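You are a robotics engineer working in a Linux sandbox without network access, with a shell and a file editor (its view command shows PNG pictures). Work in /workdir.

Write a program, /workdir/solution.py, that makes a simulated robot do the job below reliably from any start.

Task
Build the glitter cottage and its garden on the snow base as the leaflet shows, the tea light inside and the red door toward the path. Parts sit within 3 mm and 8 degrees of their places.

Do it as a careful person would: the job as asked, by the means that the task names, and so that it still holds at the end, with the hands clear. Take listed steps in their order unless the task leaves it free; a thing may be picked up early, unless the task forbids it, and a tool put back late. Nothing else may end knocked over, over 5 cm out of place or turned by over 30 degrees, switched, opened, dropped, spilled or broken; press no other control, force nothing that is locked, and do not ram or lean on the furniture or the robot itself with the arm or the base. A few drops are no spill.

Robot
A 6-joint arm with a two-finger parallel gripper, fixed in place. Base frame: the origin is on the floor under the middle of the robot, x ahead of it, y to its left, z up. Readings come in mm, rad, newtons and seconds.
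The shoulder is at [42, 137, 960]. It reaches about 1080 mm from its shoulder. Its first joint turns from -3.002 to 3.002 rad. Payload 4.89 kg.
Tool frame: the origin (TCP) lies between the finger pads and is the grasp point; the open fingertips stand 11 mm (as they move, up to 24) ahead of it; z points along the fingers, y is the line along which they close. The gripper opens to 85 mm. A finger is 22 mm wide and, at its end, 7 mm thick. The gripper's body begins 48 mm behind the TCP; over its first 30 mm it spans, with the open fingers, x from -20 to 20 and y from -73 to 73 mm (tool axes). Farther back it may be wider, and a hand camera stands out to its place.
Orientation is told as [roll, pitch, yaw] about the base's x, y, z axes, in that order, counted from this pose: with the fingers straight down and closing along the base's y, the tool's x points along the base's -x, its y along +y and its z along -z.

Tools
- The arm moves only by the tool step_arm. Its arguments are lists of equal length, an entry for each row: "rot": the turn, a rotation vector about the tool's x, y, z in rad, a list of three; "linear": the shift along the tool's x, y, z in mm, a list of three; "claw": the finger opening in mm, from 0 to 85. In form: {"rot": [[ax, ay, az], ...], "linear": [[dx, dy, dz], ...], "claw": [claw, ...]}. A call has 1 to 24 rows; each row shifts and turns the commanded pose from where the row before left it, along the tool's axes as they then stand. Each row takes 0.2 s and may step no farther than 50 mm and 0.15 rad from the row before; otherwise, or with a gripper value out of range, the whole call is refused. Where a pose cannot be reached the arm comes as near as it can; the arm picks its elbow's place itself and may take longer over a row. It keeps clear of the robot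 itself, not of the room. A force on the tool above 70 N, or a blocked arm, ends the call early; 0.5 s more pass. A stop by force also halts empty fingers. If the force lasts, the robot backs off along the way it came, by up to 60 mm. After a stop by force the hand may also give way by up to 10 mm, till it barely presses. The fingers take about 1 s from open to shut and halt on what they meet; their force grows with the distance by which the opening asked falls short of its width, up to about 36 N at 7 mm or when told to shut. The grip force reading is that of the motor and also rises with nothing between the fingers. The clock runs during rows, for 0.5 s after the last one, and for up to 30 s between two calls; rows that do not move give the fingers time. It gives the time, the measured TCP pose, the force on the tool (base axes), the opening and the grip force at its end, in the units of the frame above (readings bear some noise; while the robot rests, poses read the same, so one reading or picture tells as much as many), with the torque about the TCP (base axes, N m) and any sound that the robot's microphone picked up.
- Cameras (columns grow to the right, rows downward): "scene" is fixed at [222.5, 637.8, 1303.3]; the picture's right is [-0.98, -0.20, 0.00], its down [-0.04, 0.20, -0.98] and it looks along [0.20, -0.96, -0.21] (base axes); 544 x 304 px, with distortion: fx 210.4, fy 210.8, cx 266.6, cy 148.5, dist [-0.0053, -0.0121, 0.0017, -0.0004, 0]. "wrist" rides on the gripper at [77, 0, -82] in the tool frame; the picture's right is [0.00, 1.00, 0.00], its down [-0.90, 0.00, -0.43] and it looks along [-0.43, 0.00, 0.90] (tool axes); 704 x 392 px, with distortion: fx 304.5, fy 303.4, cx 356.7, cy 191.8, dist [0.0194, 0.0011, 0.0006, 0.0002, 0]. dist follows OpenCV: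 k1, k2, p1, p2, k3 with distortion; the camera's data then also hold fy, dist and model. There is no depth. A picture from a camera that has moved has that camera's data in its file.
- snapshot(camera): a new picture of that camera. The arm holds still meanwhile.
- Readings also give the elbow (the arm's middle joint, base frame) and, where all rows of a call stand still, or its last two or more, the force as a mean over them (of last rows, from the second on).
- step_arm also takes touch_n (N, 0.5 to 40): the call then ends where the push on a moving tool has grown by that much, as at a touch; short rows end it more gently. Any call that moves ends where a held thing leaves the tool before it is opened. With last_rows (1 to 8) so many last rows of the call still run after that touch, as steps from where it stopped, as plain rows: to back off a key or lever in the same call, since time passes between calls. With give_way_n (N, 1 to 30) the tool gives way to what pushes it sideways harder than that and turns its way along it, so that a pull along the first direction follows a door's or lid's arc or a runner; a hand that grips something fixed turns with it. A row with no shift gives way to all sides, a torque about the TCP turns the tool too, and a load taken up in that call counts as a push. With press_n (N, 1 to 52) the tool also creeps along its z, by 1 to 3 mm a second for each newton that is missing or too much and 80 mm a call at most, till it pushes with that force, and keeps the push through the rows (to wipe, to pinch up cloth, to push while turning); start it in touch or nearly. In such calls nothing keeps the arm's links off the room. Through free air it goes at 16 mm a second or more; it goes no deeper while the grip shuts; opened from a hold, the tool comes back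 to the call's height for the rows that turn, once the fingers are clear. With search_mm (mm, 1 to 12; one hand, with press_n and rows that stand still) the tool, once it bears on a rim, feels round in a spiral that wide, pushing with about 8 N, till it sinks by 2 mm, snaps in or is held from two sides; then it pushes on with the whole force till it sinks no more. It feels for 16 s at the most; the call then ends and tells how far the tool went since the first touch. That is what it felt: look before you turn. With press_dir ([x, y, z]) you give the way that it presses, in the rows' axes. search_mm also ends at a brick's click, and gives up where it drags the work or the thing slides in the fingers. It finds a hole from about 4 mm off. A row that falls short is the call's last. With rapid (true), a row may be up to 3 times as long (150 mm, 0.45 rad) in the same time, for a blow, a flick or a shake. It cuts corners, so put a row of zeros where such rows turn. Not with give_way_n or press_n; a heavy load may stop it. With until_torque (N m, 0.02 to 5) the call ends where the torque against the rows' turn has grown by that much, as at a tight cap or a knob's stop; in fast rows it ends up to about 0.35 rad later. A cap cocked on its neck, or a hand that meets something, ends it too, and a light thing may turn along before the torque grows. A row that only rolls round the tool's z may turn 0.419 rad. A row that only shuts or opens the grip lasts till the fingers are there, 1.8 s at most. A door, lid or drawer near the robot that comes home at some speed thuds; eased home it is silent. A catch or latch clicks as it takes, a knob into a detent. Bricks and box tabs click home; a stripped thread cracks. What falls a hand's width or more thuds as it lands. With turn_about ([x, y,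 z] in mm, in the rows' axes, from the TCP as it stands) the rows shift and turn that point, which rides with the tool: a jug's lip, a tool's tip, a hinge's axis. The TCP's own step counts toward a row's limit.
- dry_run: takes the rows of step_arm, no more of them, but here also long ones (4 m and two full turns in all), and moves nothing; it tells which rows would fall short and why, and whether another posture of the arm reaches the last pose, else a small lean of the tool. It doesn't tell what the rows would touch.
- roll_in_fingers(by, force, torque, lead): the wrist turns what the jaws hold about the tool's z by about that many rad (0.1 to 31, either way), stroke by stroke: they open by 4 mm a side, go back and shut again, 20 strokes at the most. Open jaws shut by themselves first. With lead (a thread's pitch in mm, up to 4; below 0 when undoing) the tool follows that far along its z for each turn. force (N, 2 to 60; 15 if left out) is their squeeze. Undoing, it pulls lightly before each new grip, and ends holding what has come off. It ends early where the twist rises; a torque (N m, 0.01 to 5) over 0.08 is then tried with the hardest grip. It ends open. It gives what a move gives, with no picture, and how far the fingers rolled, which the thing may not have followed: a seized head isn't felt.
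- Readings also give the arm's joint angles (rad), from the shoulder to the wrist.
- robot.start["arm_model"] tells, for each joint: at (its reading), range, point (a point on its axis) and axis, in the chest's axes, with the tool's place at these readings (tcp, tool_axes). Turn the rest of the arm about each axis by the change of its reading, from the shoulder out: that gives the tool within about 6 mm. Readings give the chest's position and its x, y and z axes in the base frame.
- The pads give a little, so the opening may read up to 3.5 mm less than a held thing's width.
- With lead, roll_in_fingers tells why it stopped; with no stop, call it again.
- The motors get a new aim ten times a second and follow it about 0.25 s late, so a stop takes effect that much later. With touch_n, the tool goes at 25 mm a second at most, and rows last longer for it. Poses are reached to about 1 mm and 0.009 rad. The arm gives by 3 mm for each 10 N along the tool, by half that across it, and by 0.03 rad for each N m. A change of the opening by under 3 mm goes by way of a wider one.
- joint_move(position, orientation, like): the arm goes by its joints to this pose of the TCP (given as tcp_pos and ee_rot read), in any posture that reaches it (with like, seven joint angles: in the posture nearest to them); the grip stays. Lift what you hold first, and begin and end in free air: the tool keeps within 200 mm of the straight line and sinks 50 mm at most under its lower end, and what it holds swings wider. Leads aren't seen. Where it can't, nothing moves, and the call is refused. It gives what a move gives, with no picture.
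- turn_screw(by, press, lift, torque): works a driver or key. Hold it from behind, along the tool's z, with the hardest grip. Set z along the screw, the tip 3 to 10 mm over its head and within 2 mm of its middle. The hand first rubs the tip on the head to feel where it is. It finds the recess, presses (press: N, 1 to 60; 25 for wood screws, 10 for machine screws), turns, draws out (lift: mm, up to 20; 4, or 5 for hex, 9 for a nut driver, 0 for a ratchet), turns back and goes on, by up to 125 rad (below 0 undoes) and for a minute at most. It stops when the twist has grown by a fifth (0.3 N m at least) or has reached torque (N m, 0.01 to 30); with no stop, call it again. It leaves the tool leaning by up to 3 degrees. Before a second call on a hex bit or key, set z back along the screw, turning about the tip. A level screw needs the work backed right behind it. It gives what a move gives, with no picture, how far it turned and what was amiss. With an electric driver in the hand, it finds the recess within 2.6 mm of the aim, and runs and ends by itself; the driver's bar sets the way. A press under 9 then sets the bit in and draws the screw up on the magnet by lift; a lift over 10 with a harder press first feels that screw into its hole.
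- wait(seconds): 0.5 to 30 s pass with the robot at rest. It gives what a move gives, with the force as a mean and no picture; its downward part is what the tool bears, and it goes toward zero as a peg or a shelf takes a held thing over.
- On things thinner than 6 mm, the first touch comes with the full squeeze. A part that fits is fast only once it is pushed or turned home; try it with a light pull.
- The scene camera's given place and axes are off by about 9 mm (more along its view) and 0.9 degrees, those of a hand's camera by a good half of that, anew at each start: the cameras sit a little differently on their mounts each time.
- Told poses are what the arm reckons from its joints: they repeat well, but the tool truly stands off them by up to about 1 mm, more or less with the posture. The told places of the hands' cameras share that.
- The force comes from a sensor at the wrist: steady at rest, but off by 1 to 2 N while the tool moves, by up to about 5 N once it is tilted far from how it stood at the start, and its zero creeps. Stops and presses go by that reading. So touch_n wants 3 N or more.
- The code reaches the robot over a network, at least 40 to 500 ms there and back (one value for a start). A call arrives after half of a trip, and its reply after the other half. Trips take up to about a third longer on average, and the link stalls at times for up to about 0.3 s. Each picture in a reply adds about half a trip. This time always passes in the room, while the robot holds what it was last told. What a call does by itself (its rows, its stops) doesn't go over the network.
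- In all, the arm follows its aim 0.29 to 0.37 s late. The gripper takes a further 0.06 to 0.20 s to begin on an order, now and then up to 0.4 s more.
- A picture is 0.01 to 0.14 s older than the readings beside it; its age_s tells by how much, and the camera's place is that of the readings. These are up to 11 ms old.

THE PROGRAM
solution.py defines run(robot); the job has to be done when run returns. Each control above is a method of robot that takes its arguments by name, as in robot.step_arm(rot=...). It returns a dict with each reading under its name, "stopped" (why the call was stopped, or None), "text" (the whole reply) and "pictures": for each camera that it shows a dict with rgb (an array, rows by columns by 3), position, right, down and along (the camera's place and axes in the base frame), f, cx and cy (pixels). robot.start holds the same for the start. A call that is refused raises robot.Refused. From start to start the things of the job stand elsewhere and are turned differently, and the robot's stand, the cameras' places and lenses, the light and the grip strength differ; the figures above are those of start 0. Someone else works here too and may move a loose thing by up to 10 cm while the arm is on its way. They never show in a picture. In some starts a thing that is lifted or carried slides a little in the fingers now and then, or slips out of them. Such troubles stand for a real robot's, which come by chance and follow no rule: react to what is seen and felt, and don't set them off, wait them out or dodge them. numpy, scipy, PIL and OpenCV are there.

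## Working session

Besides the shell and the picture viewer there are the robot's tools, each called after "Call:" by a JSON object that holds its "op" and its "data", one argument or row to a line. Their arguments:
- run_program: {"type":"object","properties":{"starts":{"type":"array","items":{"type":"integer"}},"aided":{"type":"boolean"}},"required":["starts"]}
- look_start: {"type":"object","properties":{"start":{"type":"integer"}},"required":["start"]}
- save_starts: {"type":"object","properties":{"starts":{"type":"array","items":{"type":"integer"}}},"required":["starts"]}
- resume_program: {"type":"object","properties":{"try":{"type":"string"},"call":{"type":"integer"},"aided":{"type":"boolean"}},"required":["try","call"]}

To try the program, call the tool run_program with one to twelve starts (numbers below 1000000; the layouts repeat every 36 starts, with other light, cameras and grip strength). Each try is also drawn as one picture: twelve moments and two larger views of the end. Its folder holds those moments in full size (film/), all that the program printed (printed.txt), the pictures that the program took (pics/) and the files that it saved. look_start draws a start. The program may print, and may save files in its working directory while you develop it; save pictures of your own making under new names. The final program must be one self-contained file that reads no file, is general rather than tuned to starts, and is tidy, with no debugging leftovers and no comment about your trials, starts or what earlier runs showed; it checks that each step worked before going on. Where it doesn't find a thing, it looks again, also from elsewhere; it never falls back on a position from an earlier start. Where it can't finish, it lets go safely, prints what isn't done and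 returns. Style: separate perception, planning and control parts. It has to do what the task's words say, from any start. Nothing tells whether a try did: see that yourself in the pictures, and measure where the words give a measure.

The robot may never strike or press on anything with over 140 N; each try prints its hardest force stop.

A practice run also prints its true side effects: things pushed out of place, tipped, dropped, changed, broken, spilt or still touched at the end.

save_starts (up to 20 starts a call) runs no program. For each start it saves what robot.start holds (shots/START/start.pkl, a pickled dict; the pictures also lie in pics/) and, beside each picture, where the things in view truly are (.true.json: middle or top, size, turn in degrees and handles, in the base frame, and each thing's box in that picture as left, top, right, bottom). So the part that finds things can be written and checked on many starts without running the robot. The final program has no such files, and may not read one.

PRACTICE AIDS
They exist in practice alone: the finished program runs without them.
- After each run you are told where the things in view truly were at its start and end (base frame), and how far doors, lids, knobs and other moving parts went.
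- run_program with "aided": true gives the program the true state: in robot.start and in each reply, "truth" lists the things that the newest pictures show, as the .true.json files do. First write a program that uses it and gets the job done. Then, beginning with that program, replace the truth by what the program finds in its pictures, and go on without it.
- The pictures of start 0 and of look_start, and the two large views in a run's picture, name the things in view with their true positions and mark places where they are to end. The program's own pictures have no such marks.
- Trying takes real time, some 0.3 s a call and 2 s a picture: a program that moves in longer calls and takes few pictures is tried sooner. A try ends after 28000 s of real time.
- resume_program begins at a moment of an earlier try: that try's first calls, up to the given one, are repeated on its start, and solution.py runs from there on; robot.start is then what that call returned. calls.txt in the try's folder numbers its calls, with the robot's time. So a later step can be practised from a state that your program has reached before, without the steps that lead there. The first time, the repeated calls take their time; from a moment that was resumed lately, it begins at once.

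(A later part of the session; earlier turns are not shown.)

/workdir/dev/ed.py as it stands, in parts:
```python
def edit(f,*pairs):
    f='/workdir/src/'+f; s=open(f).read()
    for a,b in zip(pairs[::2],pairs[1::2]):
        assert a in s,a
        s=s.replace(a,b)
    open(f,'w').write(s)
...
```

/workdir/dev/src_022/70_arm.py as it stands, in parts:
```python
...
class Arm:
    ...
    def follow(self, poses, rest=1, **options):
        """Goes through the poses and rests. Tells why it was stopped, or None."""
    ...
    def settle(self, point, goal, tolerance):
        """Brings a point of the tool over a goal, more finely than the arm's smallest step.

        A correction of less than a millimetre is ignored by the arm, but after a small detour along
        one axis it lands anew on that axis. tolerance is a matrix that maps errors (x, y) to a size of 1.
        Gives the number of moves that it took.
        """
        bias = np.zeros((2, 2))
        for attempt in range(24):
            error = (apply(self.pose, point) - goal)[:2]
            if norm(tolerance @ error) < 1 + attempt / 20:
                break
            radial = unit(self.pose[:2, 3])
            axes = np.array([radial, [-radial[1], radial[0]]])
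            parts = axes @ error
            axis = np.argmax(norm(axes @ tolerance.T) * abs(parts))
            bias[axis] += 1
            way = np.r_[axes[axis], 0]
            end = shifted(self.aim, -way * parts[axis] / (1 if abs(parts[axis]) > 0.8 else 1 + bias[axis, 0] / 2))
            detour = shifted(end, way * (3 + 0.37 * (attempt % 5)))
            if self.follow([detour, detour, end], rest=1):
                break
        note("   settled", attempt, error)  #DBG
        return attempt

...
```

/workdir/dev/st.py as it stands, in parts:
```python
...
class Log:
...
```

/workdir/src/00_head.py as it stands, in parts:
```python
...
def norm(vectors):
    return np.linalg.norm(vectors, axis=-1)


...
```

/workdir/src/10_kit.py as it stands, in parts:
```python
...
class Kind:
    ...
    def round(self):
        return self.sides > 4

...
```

```bash
cd /workdir; grep -n "settled 23" runs/0{25,26,27,28,30,31}_start*/notes.txt | cut -c1-150 | head -20; grep -n -B25 -A14 "settled 23" runs/031_start136/notes.txt | cut -c1-170 | head -70
```

```text
runs/028_start126/notes.txt:318:[398]    settled 23 [-0.12  0.65]
runs/031_start136/notes.txt:258:[283]    settled 23 [-0.4   0.34]
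233-[234]   entry [0. 0.] 11.76 [ 0.4  -0.28  0.14] 0
234-[235]   square [0.02 1.89 7.76] [ 0.54 -0.13  0.42]
235-[236]   square [ 0.05 -1.92  7.87] [ 0.82 -0.15 -0.04]
236-[237]   square [ 0.13 -0.38  7.96] [ 0.62 -0.25 -0.11]
237-[238]   down 0.08 [ 0.3  -0.93  2.68]
238-[241]   refit snow base (0.17 0.56 -0.11 | 1 0 1) 0.99 189.79
239-[241]   refit roof (-0.18 0.52 0.11 | -1 11 -5) 0.87 184.00
240-[241]   seated (-0.18 0.52 0.11 | -1 11 -5)
241-[241] == green tree 538.10
242-[241]   plan green tree 1.53 10.00 25 seat
243-[244]   refit green tree (-0.61 0.30 0.21 | 0 1 -0) 0.82 62.91
244-[244]   odd 0.00
245-[246]    settled 1 [0.1  0.11]
246-[248]   refit green tree (-0.13 -0.13 0.25 | -1 -0 -0) 0.75 153.14
247-[249]   gripped 25.20 30.50 [0.93 0.32 0.85] (-0.57 -0.02 0.29 | -0 -1 0)
248-[250]   held [ 0.65  0.14 -0.01  1.22 -7.22  1.2 ] 0.69 60.06
249-[252]   held [ 0.64  0.16 -0.02  1.37 -2.55  2.  ] 0.75 60.08
250-[255]   refit snow base (-0.18 -0.56 0.19 | 3 -2 -0) 0.97 306.48
251-[255]   held [ 0.65  0.17  0.12  1.89 -1.21  1.77] 0.75 60.06
252-[255]   odd 0.00
253-[257]   refit snow base (-0.21 -0.03 -0.12 | -1 0 -0) 0.98 260.39
254-[257]   held [ 0.68  0.19 -0.01  0.53 -2.9   1.84] 0.71 60.07
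255-[258]    settled 1 [-0.17 -0.07]
256-[259]   refit snow base (0.12 -0.02 -0.08 | -0 0 -0) 0.98 260.54
257-[259]   held [ 0.71  0.17 -0.06  0.63 -2.13  1.64] 0.67 60.07
258:[283]    settled 23 [-0.4   0.34]
259-[285]    !! stopped in row 9: the force on the tool changed by as much as was asked; the commanded pose now lies on the row's line, as far along as the tool got None
260-[285]   entry [0. 0.] 18.01 [ 0.35 -1.72 -8.39] 0
261-[286]    !! stopped in row 6: the force on the tool changed by as much as was asked; the commanded pose now lies on the row's line, as far along as the tool got None
262-[286]   down 17.80 [  0.15  -1.52 -10.39]
263-[286]   JAM
264-[288]   refit snow base (0.14 -0.11 0.63 | -1 -7 10) 0.66 288.36
265-[288]   held [ 0.81  0.21 -0.24 -0.53  1.06  0.34] 0.12 52.48
266-[289] TROUBLE the green tree does not sit in the hand as it should 
267-[289]   plan green tree 1.69 9.85 25 [ 828.92 -142.67  749.93]
268-[292]   held [ 0.67 -0.27 -0.11 -7.29  0.31  0.61] 0.24 53.10
269-[292]   odd 108.93
270-[294]    !! stopped in row 7: the force on the tool changed by as much as was asked; the commanded pose now lies on the row's line, as far along as the tool got None
271-[297]   refit green tree (1.11 -0.13 0.28 | 1 1 0) 0.80 55.07
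272-[297]   seated (1.11 -0.13 0.28 | 1 1 0)
```

```bash
cd /workdir/dev; cat > t91.py <<'E'
from st import *
L=Log(sys.argv[1]); a,b=int(sys.argv[2]),int(sys.argv[3])
for i in range(a,b):
    name,args,r=L.R.log[i][:3]
    if 'tcp_pos' in r:
        print(i+1,name,np.round(r['tcp_pos'],1),np.round(r['contact_force'],1),np.round(r.get('mean force',[0,0,0]),1),round(r['opening'],1),round(r['finger_force'],1),(r.get('stopped') or '')[:30], r.get('sound'))
    else: print(i+1,name)
E
timeout 100 python t91.py 031_start136 252 290; timeout 100 python t91.py 028_start126 370 402; sed -n 305,325p ../runs/028_start126/notes.txt | cut -c1-150
```

```text
253 step_arm [946.6 144.  830.9] [0.2 0.1 0.8] [0 0 0] 25.2 30.6  None
254 step_arm [946.7 144.2 831.2] [0.1 0.1 0.9] [0.2 0.3 0.8] 25.2 29.8  None
255 snapshot
256 step_arm [945.9 144.8 805.5] [1.1 0.1 0.7] [0 0 0] 25.2 30.0  None
257 snapshot
258 step_arm [945.5 144.6 805.2] [1.2 0.1 0.7] [0 0 0] 25.2 30.2  None
259 snapshot
260 step_arm [945.  144.7 805.1] [0.9 0.2 0.8] [0 0 0] 25.2 30.5  None
261 step_arm [945.4 144.4 805.3] [0.9 0.4 0.8] [0 0 0] 25.2 30.4  None
262 step_arm [945.3 144.4 805.2] [ 0.9 -0.2  0.2] [0 0 0] 25.2 30.5  None
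263 step_arm [945.3 144.4 805.3] [1.1 0.2 0.3] [0 0 0] 25.2 30.2  None
264 step_arm [945.2 144.7 805.4] [0.7 0.  0.3] [0 0 0] 25.2 30.2  None
265 step_arm [945.8 144.8 805.7] [0.2 0.6 3.4] [0 0 0] 24.8 7.3  None
266 step_arm [946.9 145.1 811.8] [2.5 0.9 9. ] [0 0 0] 21.6 20.7  None
267 step_arm [946.6 145.2 811.8] [3.  0.1 9.2] [0 0 0] 21.6 20.8  None
268 step_arm [945.2 144.9 811.9] [3.8 1.  8.6] [0 0 0] 21.6 20.6  None
269 step_arm [944.8 145.1 811.8] [ 1.9  1.8 11.7] [0 0 0] 21.6 20.9  None
270 step_arm [944.7 144.9 811.8] [2.8 1.7 9.1] [0 0 0] 21.6 19.8  None
271 step_arm [945.1 144.7 811.8] [ 2.   1.4 10.7] [0 0 0] 21.6 19.9  None
272 step_arm [945.2 144.8 811.8] [ 3.5  0.2 10.7] [0 0 0] 21.6 20.6  None
273 step_arm [944.9 145.3 811.9] [ 2.5  2.6 10.2] [0 0 0] 21.6 20.0  None
274 step_arm [944.8 144.8 811.9] [2.4 3.4 9.8] [0 0 0] 21.6 20.1  None
275 step_arm [945.5 144.1 811.9] [1.8 2.9 9.9] [0 0 0] 21.6 20.4  None
276 step_arm [945.  144.5 811.9] [2.4 2.  9.8] [0 0 0] 21.6 20.0  None
277 step_arm [945.8 144.2 811.9] [2.7 1.1 9.7] [0 0 0] 21.6 20.3  None
278 step_arm [944.7 144.8 812. ] [ 1.7  3.6 12.1] [0 0 0] 21.6 20.4  None
279 step_arm [946.  144.4 811.7] [ 1.8  1.3 11.7] [0 0 0] 21.6 19.7  None
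280 step_arm [945.9 144.3 811.7] [ 2.5  1.4 11.3] [0 0 0] 21.6 20.1  None
281 step_arm [945.4 145.  812. ] [ 2.1  2.  11.9] [0 0 0] 21.6 20.4  None
282 step_arm [945.3 144.8 812. ] [ 0.3  2.3 11.2] [0 0 0] 21.6 20.3  None
283 step_arm [945.1 145.  812. ] [ 0.7  2.4 11.3] [0 0 0] 21.6 20.0  None
284 step_arm [945.1 144.7 812. ] [ 0.8  1.9 10.7] [ 0.6  2.  11.1] 21.6 21.1  None
285 step_arm [945.2 144.6 812.1] [1.  0.3 2.7] [0 0 0] 21.6 19.5 stopped in row 9: the force on None
286 step_arm [944.9 144.1 811.9] [0.8 0.5 0.7] [0 0 0] 21.6 20.2 stopped in row 6: the force on None
287 step_arm [944.8 143.3 816.7] [0.6 1.  0. ] [0 0 0] 21.6 20.0  None
288 snapshot
289 step_arm [944.1 143.3 853.6] [0.9 0.5 0. ] [0 0 0] 21.6 20.3  None
290 step_arm [800.2 -44.5 896.8] [1.  0.8 0.1] [0 0 0] 21.6 20.1  None
371 step_arm [677.1  56.9 829.9] [ 0.  -0.3  0.1] [0 0 0] 26.8 30.4  None
372 snapshot
373 step_arm [677.1  56.3 805.9] [ 0.1 -0.2  0.2] [0 0 0] 26.8 30.6  None
374 snapshot
375 step_arm [676.2  56.3 805.7] [-0.2 -0.3  0. ] [0 0 0] 26.8 30.1  None
376 step_arm [678.   57.  805.5] [ 0.2 -0.2 -0.3] [0 0 0] 26.8 30.5  None
377 step_arm [676.7  56.3 806.2] [-0.3 -0.3  0.1] [0 0 0] 26.8 30.1  None
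378 step_arm [676.7  56.4 805.8] [ 0.3 -0.2 -0.4] [0 0 0] 26.8 30.4  None
379 step_arm [676.7  56.8 805.5] [-0.3 -0.6 -0.4] [0 0 0] 26.8 30.6  None
380 step_arm [676.9  56.8 805.2] [ 0.   0.  -0.7] [0 0 0] 26.8 30.9  None
381 step_arm [676.6  56.9 806.1] [ 0.1  0.  -0.3] [0 0 0] 26.8 30.9  None
382 step_arm [676.9  57.  805.8] [-0.4  0.  -0.3] [0 0 0] 26.8 30.3  None
383 step_arm [676.8  57.2 805.7] [-0.2  0.  -0.1] [0 0 0] 26.8 30.3  None
384 step_arm [676.6  56.3 805.6] [ 0.4 -0.3 -0.4] [0 0 0] 26.8 30.1  None
385 step_arm [677.6  56.  805.4] [-0.1 -0.1  0.2] [0 0 0] 26.8 30.5  None
386 step_arm [676.9  57.7 805.5] [ 0.1 -0.3 -0.5] [0 0 0] 26.8 30.4  None
387 step_arm [677.4  55.2 805.2] [-0.1 -0.3 -0.4] [0 0 0] 26.8 30.7  None
388 step_arm [677.1  57.8 805.5] [-0.2 -0.4 -0.3] [0 0 0] 26.8 30.5  None
389 step_arm [677.5  55.4 805.2] [-0.4 -0.2 -0.4] [0 0 0] 26.8 31.3  None
390 step_arm [676.6  56.8 805.4] [ 0.2  0.3 -0.4] [0 0 0] 26.8 30.4  None
391 step_arm [677.   57.2 805.4] [-0.1 -0.4 -0.3] [0 0 0] 26.8 30.4  None
392 step_arm [676.9  57.3 805.2] [-0.3  0.  -0.3] [0 0 0] 26.8 30.7  None
393 step_arm [677.   57.4 806.1] [-0.1 -0.8  0. ] [0 0 0] 26.8 30.2  None
394 step_arm [677.   57.1 805.9] [0. 0. 0.] [0 0 0] 26.8 30.6  None
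395 step_arm [677.   57.3 805.9] [ 0.2 -0.3  0. ] [0 0 0] 26.8 30.3  None
396 step_arm [677.   57.4 805.9] [ 0.1 -0.5 -0.4] [0 0 0] 26.8 29.9  None
397 step_arm [677.   57.3 805.9] [ 0.4 -0.4 -0.2] [0 0 0] 26.8 30.4  None
398 step_arm [677.   56.5 806. ] [-0.2 -0.5  0. ] [0 0 0] 26.8 30.5  None
399 snapshot
400 step_arm [677.   56.5 806. ] [-0.1  0.   0. ] [-0.2 -0.1 -0. ] 26.8 30.6  None
401 step_arm [677.1  56.6 798.2] [ 0.1 -0.4  0.3] [ 0.1 -0.4 -0.1] 26.8 30.4  None
402 step_arm [677.2  56.5 793.8] [-1.  -0.1  4.3] [-1.1 -0.2  4.3] 26.8 30.1  None
[363]    settled 1 [-0.29 -0.3 ]
[365]   refit snowman (-0.04 -0.06 0.23 | 0 1 0) 0.83 223.92
[366]   gripped 26.80 30.30 [ 0.01 -0.52  0.42] (0.16 -0.25 0.02 | 1 -5 -0)
[367]   held [-0.38 -0.31  0.12 -2.82  5.81  0.27] 0.77
[369]   kept 0.77 slid 0.77 0.13
[369]   held [-0.34 -0.33  0.11 -1.72  7.37  0.01] 0.77
[372]   refit snow base (-0.07 -0.20 0.03 | -2 0 0) 0.98 222.68
[372]   kept 0.84 slid 0.82 0.14
[372]   held [-0.34 -0.35  0.11 -1.86  7.86  0.93] 0.83
[372]   odd 0.00
[374]   refit snow base (-0.29 -0.03 -0.01 | -0 -2 0) 0.97 198.24
[374]   kept 0.82 slid 0.84 0.32
[374]   held [-0.39 -0.31  0.17 -3.59  8.36 -1.65] 0.83
[398]    settled 23 [-0.12  0.65]
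[399]   refit snow base (0.03 0.05 0.07 | -2 -0 0) 0.96 198.22
[399]   kept 0.86 slid 0.87 0.11
[399]   held [-0.34 -0.29  0.06 -3.41  7.02 -0.67] 0.86
[399]    settled 0 [-0.08 -0.11]
[401]   entry [0. 0.] 4.07 [ 0.35 -0.33 -0.08] 0
[402]   down -0.33 [-0.84 -0.08  4.31]
[405]   refit snow base (0.40 0.15 -0.30 | 0 -1 0) 0.97 217.01
```

```bash
cd /workdir; wc -l src/*; cat dev/build.sh; cat src/00_head*; cat src/10_kit*
```

```text
   158 src/00_head.py
   426 src/10_kit.py
   118 src/20_view.py
   232 src/25_fit.py
    72 src/30_table.py
   126 src/35_search.py
   138 src/37_hunt.py
   479 src/40_scene.py
    70 src/50_kin.py
   168 src/55_plan.py
   392 src/60_task.py
   103 src/70_arm.py
   193 src/75_cell.py
   269 src/78_hands.py
   205 src/80_job.py
  3149 total
cd /workdir
if [ "$1" = final ]; then cat src/*.py | grep -v '#DBG$' > solution.py; else cat src/*.py dev/wrap.py > solution.py; fi
python -c "import ast;ast.parse(open('solution.py').read())" && wc -l solution.py
"""Builds the glitter cottage and its garden on the snow base.

The file runs from the bottom up: geometry and the kit's measures, perception,
planning, control, and last the job itself. Lengths are in mm, angles in rad.
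"""
import contextlib
import itertools
from dataclasses import dataclass, field, replace
from functools import cached_property, lru_cache

import cv2
import numpy as np
from scipy import ndimage
from scipy.spatial import ConvexHull
from scipy.spatial.transform import Rotation


# =============================================================================
# Geometry
# =============================================================================

UP = np.array([0.0, 0.0, 1.0])
FINGERS_DOWN = np.diag([-1.0, 1.0, -1.0])


class Trouble(Exception):
    """A step did not work out."""


class Surprise(Trouble):
    """Things are not where they were last seen."""


class Impasse(Trouble):
    """There is no plan for things as they were last seen."""


def frame(position=(0, 0, 0), rotation=None):
    """A pose as a 4 x 4 matrix."""
    pose = np.eye(4)
    pose[:3, 3] = position
    if rotation is not None:
        pose[:3, :3] = rotation
    return pose


def turn(vector):
    return Rotation.from_rotvec(vector).as_matrix()


def turn_vector(rotation):
    return Rotation.from_matrix(rotation).as_rotvec()


def upright(x, y, z, yaw=0.0):
    return frame((x, y, z), turn(UP * yaw))


def nudge(six):
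    """The pose made of a shift and a rotation vector."""
    return frame(six[:3], turn(six[3:]))


def as_six(pose):
    return np.r_[pose[:3, 3], turn_vector(pose[:3, :3])]


def inverse(pose):
    return np.linalg.inv(pose)


def apply(pose, points):
    return np.asarray(points, float) @ pose[:3, :3].T + pose[:3, 3]


def shifted(pose, shift):
    return frame(pose[:3, 3] + shift, pose[:3, :3])


def raised(pose, height):
    return shifted(pose, UP * height)


def spun(pose, yaw):
    """A pose turned about its own z."""
    return pose @ upright(0, 0, 0, yaw)


def turns(count, span=2 * np.pi):
    return np.arange(count) * span / count


def yaw_of(pose):
    return np.arctan2(pose[1, 0], pose[0, 0])


def lean_of(pose):
    return np.arccos(np.clip(pose[2, 2], -1, 1))


def heading(angle):
    return np.array([np.cos(angle), np.sin(angle), 0.0])


def wrap(angle, period=2 * np.pi):
    return (angle + period / 2) % period - period / 2


def batches(count, size):
    """The indices up to count in runs of about this size, to bound the memory that one step takes."""
    return np.array_split(np.arange(count), count // size + 1)


def norm(vectors):
    return np.linalg.norm(vectors, axis=-1)


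def unit(vectors):
    return vectors / np.maximum(norm(vectors), 1e-9)[..., None]


def swing(a, b):
    """The smallest rotation that takes the direction a to b."""
    axis = np.cross(a, b)
    return turn(unit(axis) * np.arctan2(norm(axis), np.dot(a, b)))


def gap_between(a, b):
    """Distance and angle between two poses."""
    return norm(a[:3, 3] - b[:3, 3]), norm(turn_vector(a[:3, :3].T @ b[:3, :3]))


def blend(a, b, share):
    rotation = a[:3, :3] @ turn(share * turn_vector(a[:3, :3].T @ b[:3, :3]))
    return frame(a[:3, 3] + share * (b[:3, 3] - a[:3, 3]), rotation)


def line_of_poses(a, b, step=40.0, turn_step=0.12):
    """Poses from just after a up to b, on a straight line."""
    distance, angle = gap_between(a, b)
    count = max(1, int(np.ceil(max(distance / step, angle / turn_step))))
    return [blend(a, b, (i + 1) / count) for i in range(count)]


def hand_rotation(yaw, pitch=0.0):
    """Fingers down, the camera looking toward yaw; pitch swings the fingers that way too."""
    return turn(UP * yaw) @ turn([0, -pitch, 0]) @ FINGERS_DOWN


def way_up(hands):
    """The steepest way along which the pads slide off what is between them."""
    closing = hands[..., :3, 1]
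    return unit(UP - closing * closing[..., 2:])


def told_pose(reply):
    return frame(reply["tcp_pos"], Rotation.from_euler("xyz", reply["ee_rot"]).as_matrix() @ FINGERS_DOWN)



# =============================================================================
# Shapes of the kit and of the hand
# =============================================================================

class Piece:
    """A convex piece of one colour. Only the outlines of crisp pieces are measured."""

    def __init__(self, points, colour, crisp=True):
        hull = ConvexHull(points)
        _, first, face = np.unique(hull.equations.round(4), axis=0, return_index=True, return_inverse=True)
        self.planes, self.corners = hull.equations[first], hull.points[hull.vertices]
        self.triangles, self.normals = hull.points[hull.simplices], hull.equations[:, :3]
        self.colour, self.crisp = colour, crisp
        self.edges = [(*hull.points[np.delete(simplex, k)], face[i], face[j])
                      for i, simplex in enumerate(hull.simplices)
                      for k, j in enumerate(hull.neighbors[i]) if i < j and face[i] != face[j]]


def block(xs, ys, zs, colour, crisp=True):
    return Piece(list(itertools.product(xs, ys, zs)), colour, crisp)


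def panel(outline, ys, colour, crisp=True):
    """An outline of (x, z) points, thickened along y."""
    return Piece([(x, y, z) for x, z in outline for y in ys], colour, crisp)


def slab(outline, zs, colour, crisp=True):
    """An outline of (x, y) points, thickened along z."""
    return Piece([(x, y, z) for x, y in outline for z in zs], colour, crisp)


def oval(x, y, a, b=None, count=28):
    angles = (np.arange(count) + 0.5) * 2 * np.pi / count
    swell = 2 / (1 + np.cos(np.pi / count))
    return np.c_[x + swell * a * np.cos(angles), y + swell * (b or a) * np.sin(angles)]


def turned(profile, colour, crisp=True, count=28):
    """A round piece from its (radius, z) profile."""
    return Piece([(x, y, z) for radius, z in profile for x, y in oval(0, 0, radius, count=count)], colour, crisp)


def ball(radius, height, colour, crisp=True):
    angles = np.linspace(-1.35, 1.35, 8)
    return turned(zip(radius * np.cos(angles), height + radius * np.sin(angles)), colour, crisp, count=16)


class Solid:
    """A rigid thing made of convex pieces, with samples along its edges and on its skin."""

    SKIN_POINTS = 2000

    def __init__(self, pieces, spacing=2.0):
        self.pieces = pieces
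        self.colours = np.array([piece.colour for piece in pieces])
        self.planes = np.vstack([piece.planes for piece in pieces])
        self.first = np.cumsum([0] + [len(piece.planes) for piece in pieces])[:-1]
        self.corners = np.vstack([piece.corners for piece in pieces])
        self.low, self.high = self.corners.min(0), self.corners.max(0)
        self.centre = (self.low + self.high) / 2
        self.radius = norm(self.corners - self.centre).max()
        self.spacing = spacing

    @cached_property
    def rims(self):
        """Samples of the edges: point, direction, two faces, piece, length, and whether both faces lie bare."""
        rows = []
        for index, piece in enumerate(self.pieces):
            for a, b, *faces in piece.edges if piece.crisp else ():
                length = norm(b - a)
                count = max(1, round(length / self.spacing))
                rows += [(a + (b - a) * (i + 0.5) / count, (b - a) / length, self.first[index] + np.array(faces),
                          index, length / count) for i in range(count) if length > 0.3]
        columns = [np.array(column) for column in zip(*rows)]
        normals = self.planes[columns[2], :3]
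        inward = unit(normals[:, ::-1] - normals * (normals[:, 0] * normals[:, 1]).sum(1)[:, None, None])
        bare = self.distance(columns[0][:, None] + 0.1 * normals - 0.2 * inward) > 0.01
        return [column[bare.any(1)] for column in columns + [bare.all(1)]]

    @cached_property
    def areas(self):
        triangles = np.vstack([piece.triangles for piece in self.pieces])
        return triangles, norm(np.cross(triangles[:, 1] - triangles[:, 0], triangles[:, 2] - triangles[:, 0])) / 2

    @property
    def skin_area(self):
        """The area that each point of the skin stands for."""
        return self.areas[1].sum() / self.SKIN_POINTS

    @cached_property
    def skin(self):
        """Points spread evenly over the outer surface, with their normals and colours."""
        triangles, areas = self.areas
        normals = np.vstack([piece.normals for piece in self.pieces])
        colours = np.repeat(self.colours, [len(piece.normals) for piece in self.pieces])
        steps = np.arange(self.SKIN_POINTS) + 0.5
        which = np.searchsorted(np.cumsum(areas), steps * self.skin_area)
        a, b = np.sqrt(steps * 0.754878 % 1), steps * 0.569840 % 1
        points = np.einsum("nk,nkj->nj", np.c_[1 - a, a * (1 - b), a * b], triangles[which])
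        outside = self.distance(points + 0.05 * normals[which]) > 0.04
        return points[outside], normals[which][outside], colours[which][outside]

    @cached_property
    def probes(self):
        """Points a few mm apart on the edges, to test for collisions."""
        points = np.vstack([np.linspace(a, b, int(norm(b - a) / 4) + 2) for piece in self.pieces
                            for a, b, *_ in piece.edges])
        return points[np.unique(np.round(points / np.clip(self.radius / 14, 3, 10)), axis=0, return_index=True)[1]]

    @cached_property
    def outline(self):
        """The corners of a plate's outline, in its middle plane."""
        corners = np.unique(np.vstack([piece.corners * [1, 0, 1] for piece in self.pieces if piece.crisp]).round(2), axis=0)
        ring = np.array([heading(angle + 0.1)[[0, 2, 1]] for angle in turns(12)])
        cover = (self.distance(corners[:, None] + 0.3 * ring) < 0).mean(1)
        return corners[(abs(cover - 0.5) > 0.05) & (cover < 1)]

    def distance(self, points):
        """How far points lie outside the solid, at least."""
        heights = points @ self.planes[:, :3].T + self.planes[:, 3]
        return np.maximum.reduceat(heights, self.first, axis=-1).min(-1)

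    def cast(self, origin, rays):
        """How far each unit ray goes to meet the solid (inf for a miss), and which piece it meets."""
        depth, piece = np.full(len(rays), np.inf), np.zeros(len(rays), int)
        passing = np.flatnonzero(norm(np.cross(rays, self.centre - origin)) < self.radius)
        for near in filter(len, (passing[batch] for batch in batches(len(passing), 1000))):
            slope = rays[near] @ self.planes[:, :3].T + 1e-12
            reach = -(self.planes[:, :3] @ origin + self.planes[:, 3]) / slope
            enter = np.maximum.reduceat(np.where(slope < 0, reach, -np.inf), self.first, axis=1)
            leave = np.minimum.reduceat(np.where(slope > 0, reach, np.inf), self.first, axis=1)
            enter[(enter > leave) | (enter < 0)] = np.inf
            depth[near], piece[near] = enter.min(1), enter.argmin(1)
        return depth, piece


WIDE_OPEN = 85.0
PAD_WIDTH = 22.0
CAMERA_SLANT = 0.443
BASE_HEIGHT = 14.0
HOUSE_HEIGHT = 132.0
HOLE_DEPTH = 7.0
SLOT_DEPTH = 10.0
RACK_FLOOR = 5.0
RACK_GROOVE_DEPTH = 11.0
GROOVES = (-110, -66, -22, 22, 66, 110)
FACES = (-1.5, 1.5)
HOLES = ((0, 28, 18.4), (-85, 50, 9.9), (85, 50, 9.9), (-75, -22, 9.9), (80, -20, 12.9), (-30, -40, 7.9))
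SLOTS = ((0, 58, 45.5), (0, -2, 45.5), (-58, -68, 35.5), (58, -68, 35.5))
STONES = ((3, -15), (-3, -29), (3, -43), (-3, -57), (3, -71))


def base_shape():
    """The snow base; its frame lies in its top, with the path toward -y."""
    outline = np.vstack([oval(x, y, 10, count=16) for x in (-100, 100) for y in (-70, 70)])
    film = (0, 0.02)
    return Solid([slab(outline, (-0.02, 0), "white"), slab(outline, (-BASE_HEIGHT, -0.02), "shade", False)]
                 + [slab(oval(*hole), film, "socket") for hole in HOLES]
                 + [block((x - half, x + half), (y - 1.68, y + 1.68), film, "socket") for x, y, half in SLOTS]
                 + [slab(oval(x, y, 8.1, 5.8, count=12), film, "stone") for x, y in STONES], spacing=3.0)


def rack_shape():
    rails = [block((-50, 50), (y + side * 2.1, y + side * 8.9), (RACK_FLOOR, RACK_FLOOR + RACK_GROOVE_DEPTH), "wood")
             for y in GROOVES for side in (-1, 1)]
    return Solid([block((-50, 50), (-125, 125), (0, RACK_FLOOR), "wood")] + rails, spacing=4.0)


def leaflet_shape():
    """The leaning leaflet with its prop; its frame lies in the middle of its foot, and it leans toward +x."""
    sheet = Piece([(x + depth, y, z) for x, z in ((0, 3), (149, 263.5)) for y in (-210, 210) for depth in (0, 1.5)], "paper")
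    prop = Piece([(x, y, z) for x, z in ((6, 0), (193, 0), (153, 258)) for y in (-209, 209)], "shade", False)
    return Solid([sheet, prop], spacing=6.0)


def window(half, height):
    return block((-half, half), (-1.55, 1.55), (height - half, height + half), "pane", False)


def gable_shape(feature):
    def eave(x):
        return x, 100 - abs(x) * 0.748

    horns = [panel([(side * 36.9, 36), (side * 45, 36), eave(side * 45), eave(side * 38.3), (side * 36.9, 68.5)],
                   FACES, "blue") for side in (-1, 1)]
    middle = panel([(-33.1, 36), (33.1, 36), (33.1, 71), eave(32), eave(0), eave(-32), (-33.1, 71)], FACES, "blue")
    return Solid([block((-45, 45), FACES, (0, 36), "blue"), middle, window(7.5, 73), feature] + horns)


def wall_shape():
    legs = [block(xs, FACES, (0, 26.5), "pink") for xs in ((-40, -31.9), (-28.1, 28.1), (31.9, 40))]
    return Solid([block((-40, 40), FACES, (26.5, 58), "pink"), window(11, 32)] + legs)


def fence_shape():
    pickets = [panel([(x - 4.5, 19), (x + 4.5, 19), (x + 4.5, 31), (x, 36), (x - 4.5, 31)], FACES, "ivory")
               for x in np.linspace(-30.5, 30.5, 6)]
    return Solid([block((-35, 35), FACES, (0, 19), "ivory")] + pickets, spacing=1.5)


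def roof_shape():
    slopes = [panel([(side * 55, 0), (side * 55, 3.6), (0, 44.8), (0, 41)], (-46, 46), "white") for side in (-1, 1)]
    gloom = panel([(-52, 0), (52, 0), (0, 39)], (-43, 43), "shade", False)
    return Solid(slopes + [gloom, block((-9, 9), (-9, 9), (38, 67.3), "red"),
                           block((-9.1, 9.1), (-9.1, 9.1), (67.3, 68.9), "white")], spacing=3.0)


def foot(radius, height, colour):
    return turned([(radius - 0.6, 0), (radius, 1), (radius, height)], colour, count=36)


def light_shape():
    return Solid([foot(17.9, 16.6, "ivory"), turned([(2.9, 16.6), (4.7, 23), (0.5, 34.5)], "amber", count=12)])


def tree_shape(colour):
    crown = turned([(11.1, 12), (12.9, 15), (12.8, 25), (9.6, 38), (5.8, 52), (1.7, 66)], colour, count=12)
    return Solid([foot(9.5, 12, "wood"), crown])


def lantern_shape():
    return Solid([foot(7.5, 12.3, "black"), turned([(2.1, 12.3), (2.1, 46)], "black", count=12),
                  turned([(5.5, 46), (6.1, 58)], "amber", count=16),
                  turned([(7, 58), (0.5, 64.3)], "black", count=16)])


def snowman_shape():
    """The nose points along -y."""
    nose = Piece([(x, -9, 37 + z) for x, z in oval(0, 0, 1.8, count=6)] + [(0, -15.5, 37)], "carrot", False)
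    return Solid([foot(12.5, 10.5, "snow"), ball(13.7, 19.7, "snow"), ball(10, 37.5, "snow"),
                  turned([(10, 28.5), (10, 31.5)], "red", False, 16), nose,
                  turned([(10, 43.7), (10, 45.2)], "black", count=16),
                  turned([(6, 45.2), (6, 54)], "black", count=16)])


def fingertip_lead(opening):
    """How far the fingertips stand ahead of the TCP."""
    return 24.3 - 57 * (1 - np.sqrt(1 - (opening / 114 - 0.1) ** 2))


@lru_cache(maxsize=None)
def fingers_shape(opening):
    """Both fingers with their links, in the tool frame."""
    inner, tip = opening / 2, fingertip_lead(opening)
    knuckle_y, knuckle_z = 55 + opening * 0.09, -63 - opening * 0.28
    outlines = [(PAD_WIDTH / 2, [(inner, tip), (inner + 7.5, tip), (inner + 9, tip - 38), (inner, tip - 38)]),
                (14, [(inner + 2, tip - 36), (inner + 13, tip - 28), (inner + 31, tip - 47), (inner + 28, tip - 57),
                      (inner + 2, tip - 49)]),
                (14, [(inner + 20, tip - 52), (inner + 31, tip - 47), (knuckle_y + 7, knuckle_z),
                      (knuckle_y, knuckle_z - 7), (knuckle_y - 6, knuckle_z)]),
                (20, [(inner + 2, tip - 42), (inner + 13, tip - 40), (20, -80), (7, -77)])]
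    return Solid([Piece([(x, side * y, z) for y, z in outline for x in (-half, half)], "hand", False)
                  for half, outline in outlines for side in (-1, 1)])


@lru_cache(maxsize=None)
def hand_shape(opening, shut=None):
    """The gripper with its camera, in the tool frame; with shut, also the pads once they have closed to that."""
    pads = fingers_shape(shut).pieces[:2] if shut else []
    return Solid(fingers_shape(opening).pieces + pads + [
        turned([(38, -150), (38, -82)], "hand", count=12), block((-30, 30), (-38, 38), (-82, -62), "hand"),
        block((60, 102), (-22, 22), (-120, -72), "hand"), block((30, 90), (-15, 15), (-148, -105), "hand"),
        block((-64, -30), (-24, 24), (-118, -68), "hand")])


# =============================================================================
# The parts, their grips and their seats
# =============================================================================

# How far a gripped part may sit off its place between the pads: along and around the tool's axes.
BY_FACES = (0.6, 0.6, 0.4, 0.003, 0.01, 0.004)
BY_ROUND = (0.6, 0.7, 0.35, 0.012, 0.008, 0.008)
BY_CORNERS = (0.8, 0.7, 0.6, 0.03, 0.04, 0.06)


@dataclass(frozen=True, eq=False)
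class Grip:
    """The hand's pose in a thing's frame, the point between the pads, and the thing's width there."""
    pose: np.ndarray
    middle: np.ndarray
    width: float
    cost: float = 0.0
    slack: float = 13.0
    precise: bool = False
    edgewise: bool = False
    play: tuple = BY_FACES

    @property
    def ajar(self):
        """The opening at which the fingers pass over the thing."""
        return min(WIDE_OPEN, round(self.width + self.slack))

    def spun(self, yaw):
        return replace(self, pose=upright(0, 0, 0, yaw) @ self.pose, middle=turn(UP * yaw) @ self.middle)


def pinch(middle, width, rotation, bite, slide=0.0, **traits):
    """A grip whose pads reach past its middle by bite, and lie off it by slide along their breadth."""
    middle = np.array(middle, float)
    position = middle - rotation[:, 2] * (fingertip_lead(width) - bite) + rotation[:, 0] * slide
    return Grip(frame(position, rotation), middle, width, **traits)


def pitched_grips(width, holds, precise_up_to, farthest, step=10, cost=0.0, play=BY_ROUND):
    """Grips that close along y, for each hold (x, z, bite, slide) and pitch; the first hold is the best."""
    return [pinch((x, 0, z), width, hand_rotation(0, pitch), bite, slide * np.sign(pitch),
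                  cost=cost + 1.5 * abs(pitch) + 2 * np.clip(-pitch, 0, 0.35) + 0.5 * (index > 0), play=play,
                  precise=index == 0 and precise_up_to is not None and abs(pitch) < np.radians(precise_up_to + 1))
            for index, (x, z, bite, slide) in enumerate(holds)
            for pitch in np.radians(np.arange(-farthest, farthest + 1, step))]


def face_grips(middle, corner):
    """Grips on a plate's faces: at the middle of its top, at its upper corners, and from below at its lower ones."""
    x, z = corner
    below = pitched_grips(3, [(x, 9, 7, 0), (-x, 9, 7, 0)], None, 180, step=15, play=BY_FACES)
    return (pitched_grips(3, [middle, (x, z, 8, 0), (-x, z, 8, 0)], 40, 90, play=BY_FACES)
            + [grip for grip in below if grip.pose[0, 2] * grip.middle[0] < 1 and grip.pose[2, 2] > -0.6])


def edge_grips(first, second, inward, leans=(0, 20, 35, 45, 55), cost=1.0, depth=2.4, flush=False):
    """Grips on a plate that lies flat, between two points (x, z) of its rim; the fingers lean to point inward.

    The pads reach below its upper face by depth. They are centred on the points, or if flush, end at them.
    """
    first, second, inward = (np.array([x, 0, z], float) for x, z in (first, second, inward))
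    middle, across, grips = (first + second) / 2, unit(second - first), []
    for face, lean, closing in itertools.product((-1, 1), np.radians(leans), (across, -across)):
        down = np.array([0, face, 0])
        along = down * np.cos(lean) + inward * np.sin(lean)
        rotation = np.array([np.cross(closing, along), closing, along]).T
        inner = min((depth - flush * FACES[1]) / max(np.tan(lean), 1e-6), PAD_WIDTH * np.cos(lean))
        lowest = middle + (depth - FACES[1]) * down - inward * (inner if flush else (inner - depth * np.tan(lean)) / 2)
        slide = PAD_WIDTH / 2 * np.sign(rotation[:, 0] @ inward)
        grip = pinch(lowest, norm(second - first), rotation, 0, slide, cost=cost + lean, edgewise=True, play=BY_CORNERS)
        grips.append(replace(grip, middle=middle - 6 * flush * inward))
    return grips


@dataclass(frozen=True, eq=False)
class Kind:
    name: str
    solid: Solid
    grips: list
    sides: int = 36     # in how many turns about the part's z each grip can be taken
    alike: int = 36     # in how many turns the part looks the same
    bristly: bool = False   # its outline is too rough to measure slides by

    @property
    def flat(self):
        return self.sides == 2

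    @property
    def round(self):
        return self.sides > 4

    def admits(self, grip):
        """Whether the open hand clears the part, and the pads close on nothing but their hold."""
        hand, probes = hand_shape(grip.ajar), apply(inverse(grip.pose), self.solid.probes)
        return (min(hand.distance(probes).min(), self.solid.distance(apply(grip.pose, hand.corners)).min()) > 1.5
                and (grip.edgewise or fingers_shape(grip.width).distance(probes).min() > -0.8))

    @cached_property
    def rows(self):
        """For each grip, the cheapest first, its turns about z; those that the part does not admit cost inf."""
        rows = [[grip.spun(yaw) for yaw in turns(self.sides)] for grip in sorted(self.grips, key=lambda grip: grip.cost)]
        return [[grip if self.admits(grip) else replace(grip, cost=np.inf) for grip in row] for row in rows]


DOOR = block((-11, 11), (-3.5, -1.4), (10, 50), "red", False)
# A gable is too wide for the hand but between its foot and the tip of a horn, and there the pads must not slant at the tip.
HORN = (33, 0), (33, 71.3), (-1, 0)
GABLE_GRIPS = (face_grips((0, 84, 14, 0), (30, 60)) + edge_grips(*HORN, depth=10, flush=True)
               + edge_grips(*HORN, (0, 20), 2, 6, True) + edge_grips(*HORN, (0,), 3, flush=True))
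TREE_GRIPS = pitched_grips(25, [(0, 20, 6.5, 0), (0, 20, 4, 5)], 30, 130)

TEA_LIGHT = Kind("tea light", light_shape(), pitched_grips(36, [(0, 13.8, 2.6, 0), (0, 10.5, 3.5, -5)], 15, 130, step=5))
DOOR_GABLE = Kind("door gable", gable_shape(DOOR), GABLE_GRIPS, sides=2, alike=1)
WINDOW_GABLE = Kind("window gable", gable_shape(window(10, 42)), GABLE_GRIPS, sides=2, alike=2)
SIDE_WALL = Kind("side wall", wall_shape(), sides=2, alike=2, grips=(
    face_grips((0, 48, 10, 0), (28, 46))
    + edge_grips((-40, 44), (40, 44), (0, -1)) + edge_grips((20, 0), (20, 58), (-1, 0), cost=1.5)
    + edge_grips((-40, 16), (40, 16), (0, 1), (0, 20, 35), 2.5) + edge_grips((-14, 0), (-14, 58), (-1, 0), (20, 35), 2.5)
    + edge_grips((-40, 20), (40, 20), (0, -1), (20, 35), 2.5) + edge_grips((-40, 44), (40, 44), (0, 1), (20, 35), 2.5)))
FENCE = Kind("fence", fence_shape(), sides=2, alike=2, grips=(
    face_grips((0, 26, 10, 0), (24, 24))
    + edge_grips((-35, 26), (35, 26), (0, -1)) + edge_grips((18.3, 0), (18.3, 36), (-1, 0), cost=2)
    + edge_grips((-35, 12), (35, 12), (0, 1), (0, 20, 35), 2.5) + edge_grips((-18.3, 0), (-18.3, 36), (-1, 0), (20, 35), 2.5)
    + edge_grips((-35, 12), (35, 12), (0, -1), (20, 35), 2.5) + edge_grips((-35, 26), (35, 26), (0, 1), (20, 35), 2.5)))
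ROOF = Kind("roof", roof_shape(), sides=4, alike=2, grips=(
    pitched_grips(18, [(0, 58, 9, 0), (0, 60, 6, 0)], 60, 110, play=BY_FACES)
    + [grip.spun(np.pi / 4) for grip in pitched_grips(25.5, [(0, 59, 7, 0)], 50, 60, cost=2, play=BY_CORNERS)]))
GREEN_TREE = Kind("green tree", tree_shape("fir"), TREE_GRIPS, bristly=True)
CREAM_TREE = Kind("cream tree", tree_shape("straw"), TREE_GRIPS, bristly=True)
LANTERN = Kind("lantern", lantern_shape(), (
    pitched_grips(13, [(0, 55, 8, 0), (0, 54, 3.5, 7)], 30, 130) + pitched_grips(15, [(0, 7, 3, 4)], None, 150, cost=1)))
SNOWMAN = Kind("snowman", snowman_shape(), pitched_grips(27, [(0, 19.7, 6.5, 0), (0, 19.7, 4, 5)], 30, 130), alike=1)

RACK_GRIPS = [pinch((0, GROOVES[0], 12), 17.8, hand_rotation(yaw), 4.5) for yaw in turns(2)]
# One finger goes into an empty socket, the other over the edge.
BASE_GRIPS = [pinch(middle, width, hand_rotation(yaw + flip), 5, slack=7) for flip in turns(2)
              for middle, width, yaw in (((98.4, -20, 0), 23.3, np.pi / 2), ((0, 61.4, 0), 37.2, 0))]


@dataclass(frozen=True, eq=False)
class Seat:
    """Where a part ends, in the base's frame, and how far it travels down in its guides to get there."""
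    kind: Kind
    pose: np.ndarray
    depth: float


def socket(kind, place):
    depth = SLOT_DEPTH if kind.flat else HOLE_DEPTH
    return Seat(kind, upright(*place[:2], -depth), depth)


HOUSE = (socket(TEA_LIGHT, HOLES[0]), socket(WINDOW_GABLE, SLOTS[0]), socket(DOOR_GABLE, SLOTS[1]),
         Seat(SIDE_WALL, upright(-35, 28, 0, np.pi / 2), 39), Seat(SIDE_WALL, upright(35, 28, 0, np.pi / 2), 39),
         Seat(ROOF, upright(0, 28, 49), 14))
GARDEN = (socket(GREEN_TREE, HOLES[1]), socket(GREEN_TREE, HOLES[2]), socket(CREAM_TREE, HOLES[3]),
          socket(LANTERN, HOLES[5]), socket(SNOWMAN, HOLES[4]), socket(FENCE, SLOTS[2]), socket(FENCE, SLOTS[3]))
LEAFLET_ORDER = HOUSE + GARDEN
```

```bash
cd /workdir/dev; cat ed.py; cat > e.py <<'E'
from ed import *
edit('70_arm.py', "        bias = np.zeros((2, 2))\n", "        tries, free_force = np.zeros(2), self.force\n",
 "            bias[axis] += 1\n", "            tries[axis] += 1\n",
 "else 1 + bias[axis, 0] / 2))", "else 1 + tries[axis] / 2))",
 "            if self.follow([detour, detour, end], rest=1):\n", "            if self.follow([detour, detour, end], rest=1) or norm(self.force - free_force) > 6:\n")
E
python e.py; cd ..; sh dev/build.sh; grep -n "tries\|free_force" src/70_arm.py; cat dev/h1.log | cut -c1-150 | tail -8; pgrep -af t90
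```

```text
def edit(f,*pairs):
    f='/workdir/src/'+f; s=open(f).read()
    for a,b in zip(pairs[::2],pairs[1::2]):
        assert a in s,a
        s=s.replace(a,b)
    open(f,'w').write(s)
def between(f,a,b,new):
    f='/workdir/src/'+f; s=open(f).read(); i=s.index(a); j=s.index(b,i) if b else len(s)
    open(f,'w').write(s[:i]+new+s[j:])
3240 solution.py
78:        tries, free_force = np.zeros(2), self.force
87:            tries[axis] += 1
89:            end = shifted(self.aim, -way * parts[axis] / (1 if abs(parts[axis]) > 0.8 else 1 + tries[axis] / 2))
91:            if self.follow([detour, detour, end], rest=1) or norm(self.force - free_force) > 6:
20 3 [136. -32.   2.] snowman a112 z-0 r688 3s 32>10T 60>30T 20>20S
21 21 [103. -11.  10.] green tree a104 z14 r743 6s 44>30T 51>40T 10>10S
22 12 [ 62. -33.  26.] snowman a0 z13 r863 0s 0>0S
23 21 [-24.  37.  84.] side wall a88 z60 r793 1s 16>0S
24 29 [ -61. -104.   -7.] lantern a91 z-1 r843 3s 21>70T 10>10S
25 4 [  8. -61.   3.] door gable a0 z15 r815 41s side0>3R E0>0T E45>46R 40>53R 0>0S
26 16 [-43.  33.  78.] side wall a69 z62 r892 0s 21>0S
27 12 [-3. 39. 55.] door gable a64 z23 r816 1s 33>22Rb3 [rack] 20>20S
5806 timeout 1500 python3 t90.py 1 120
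```

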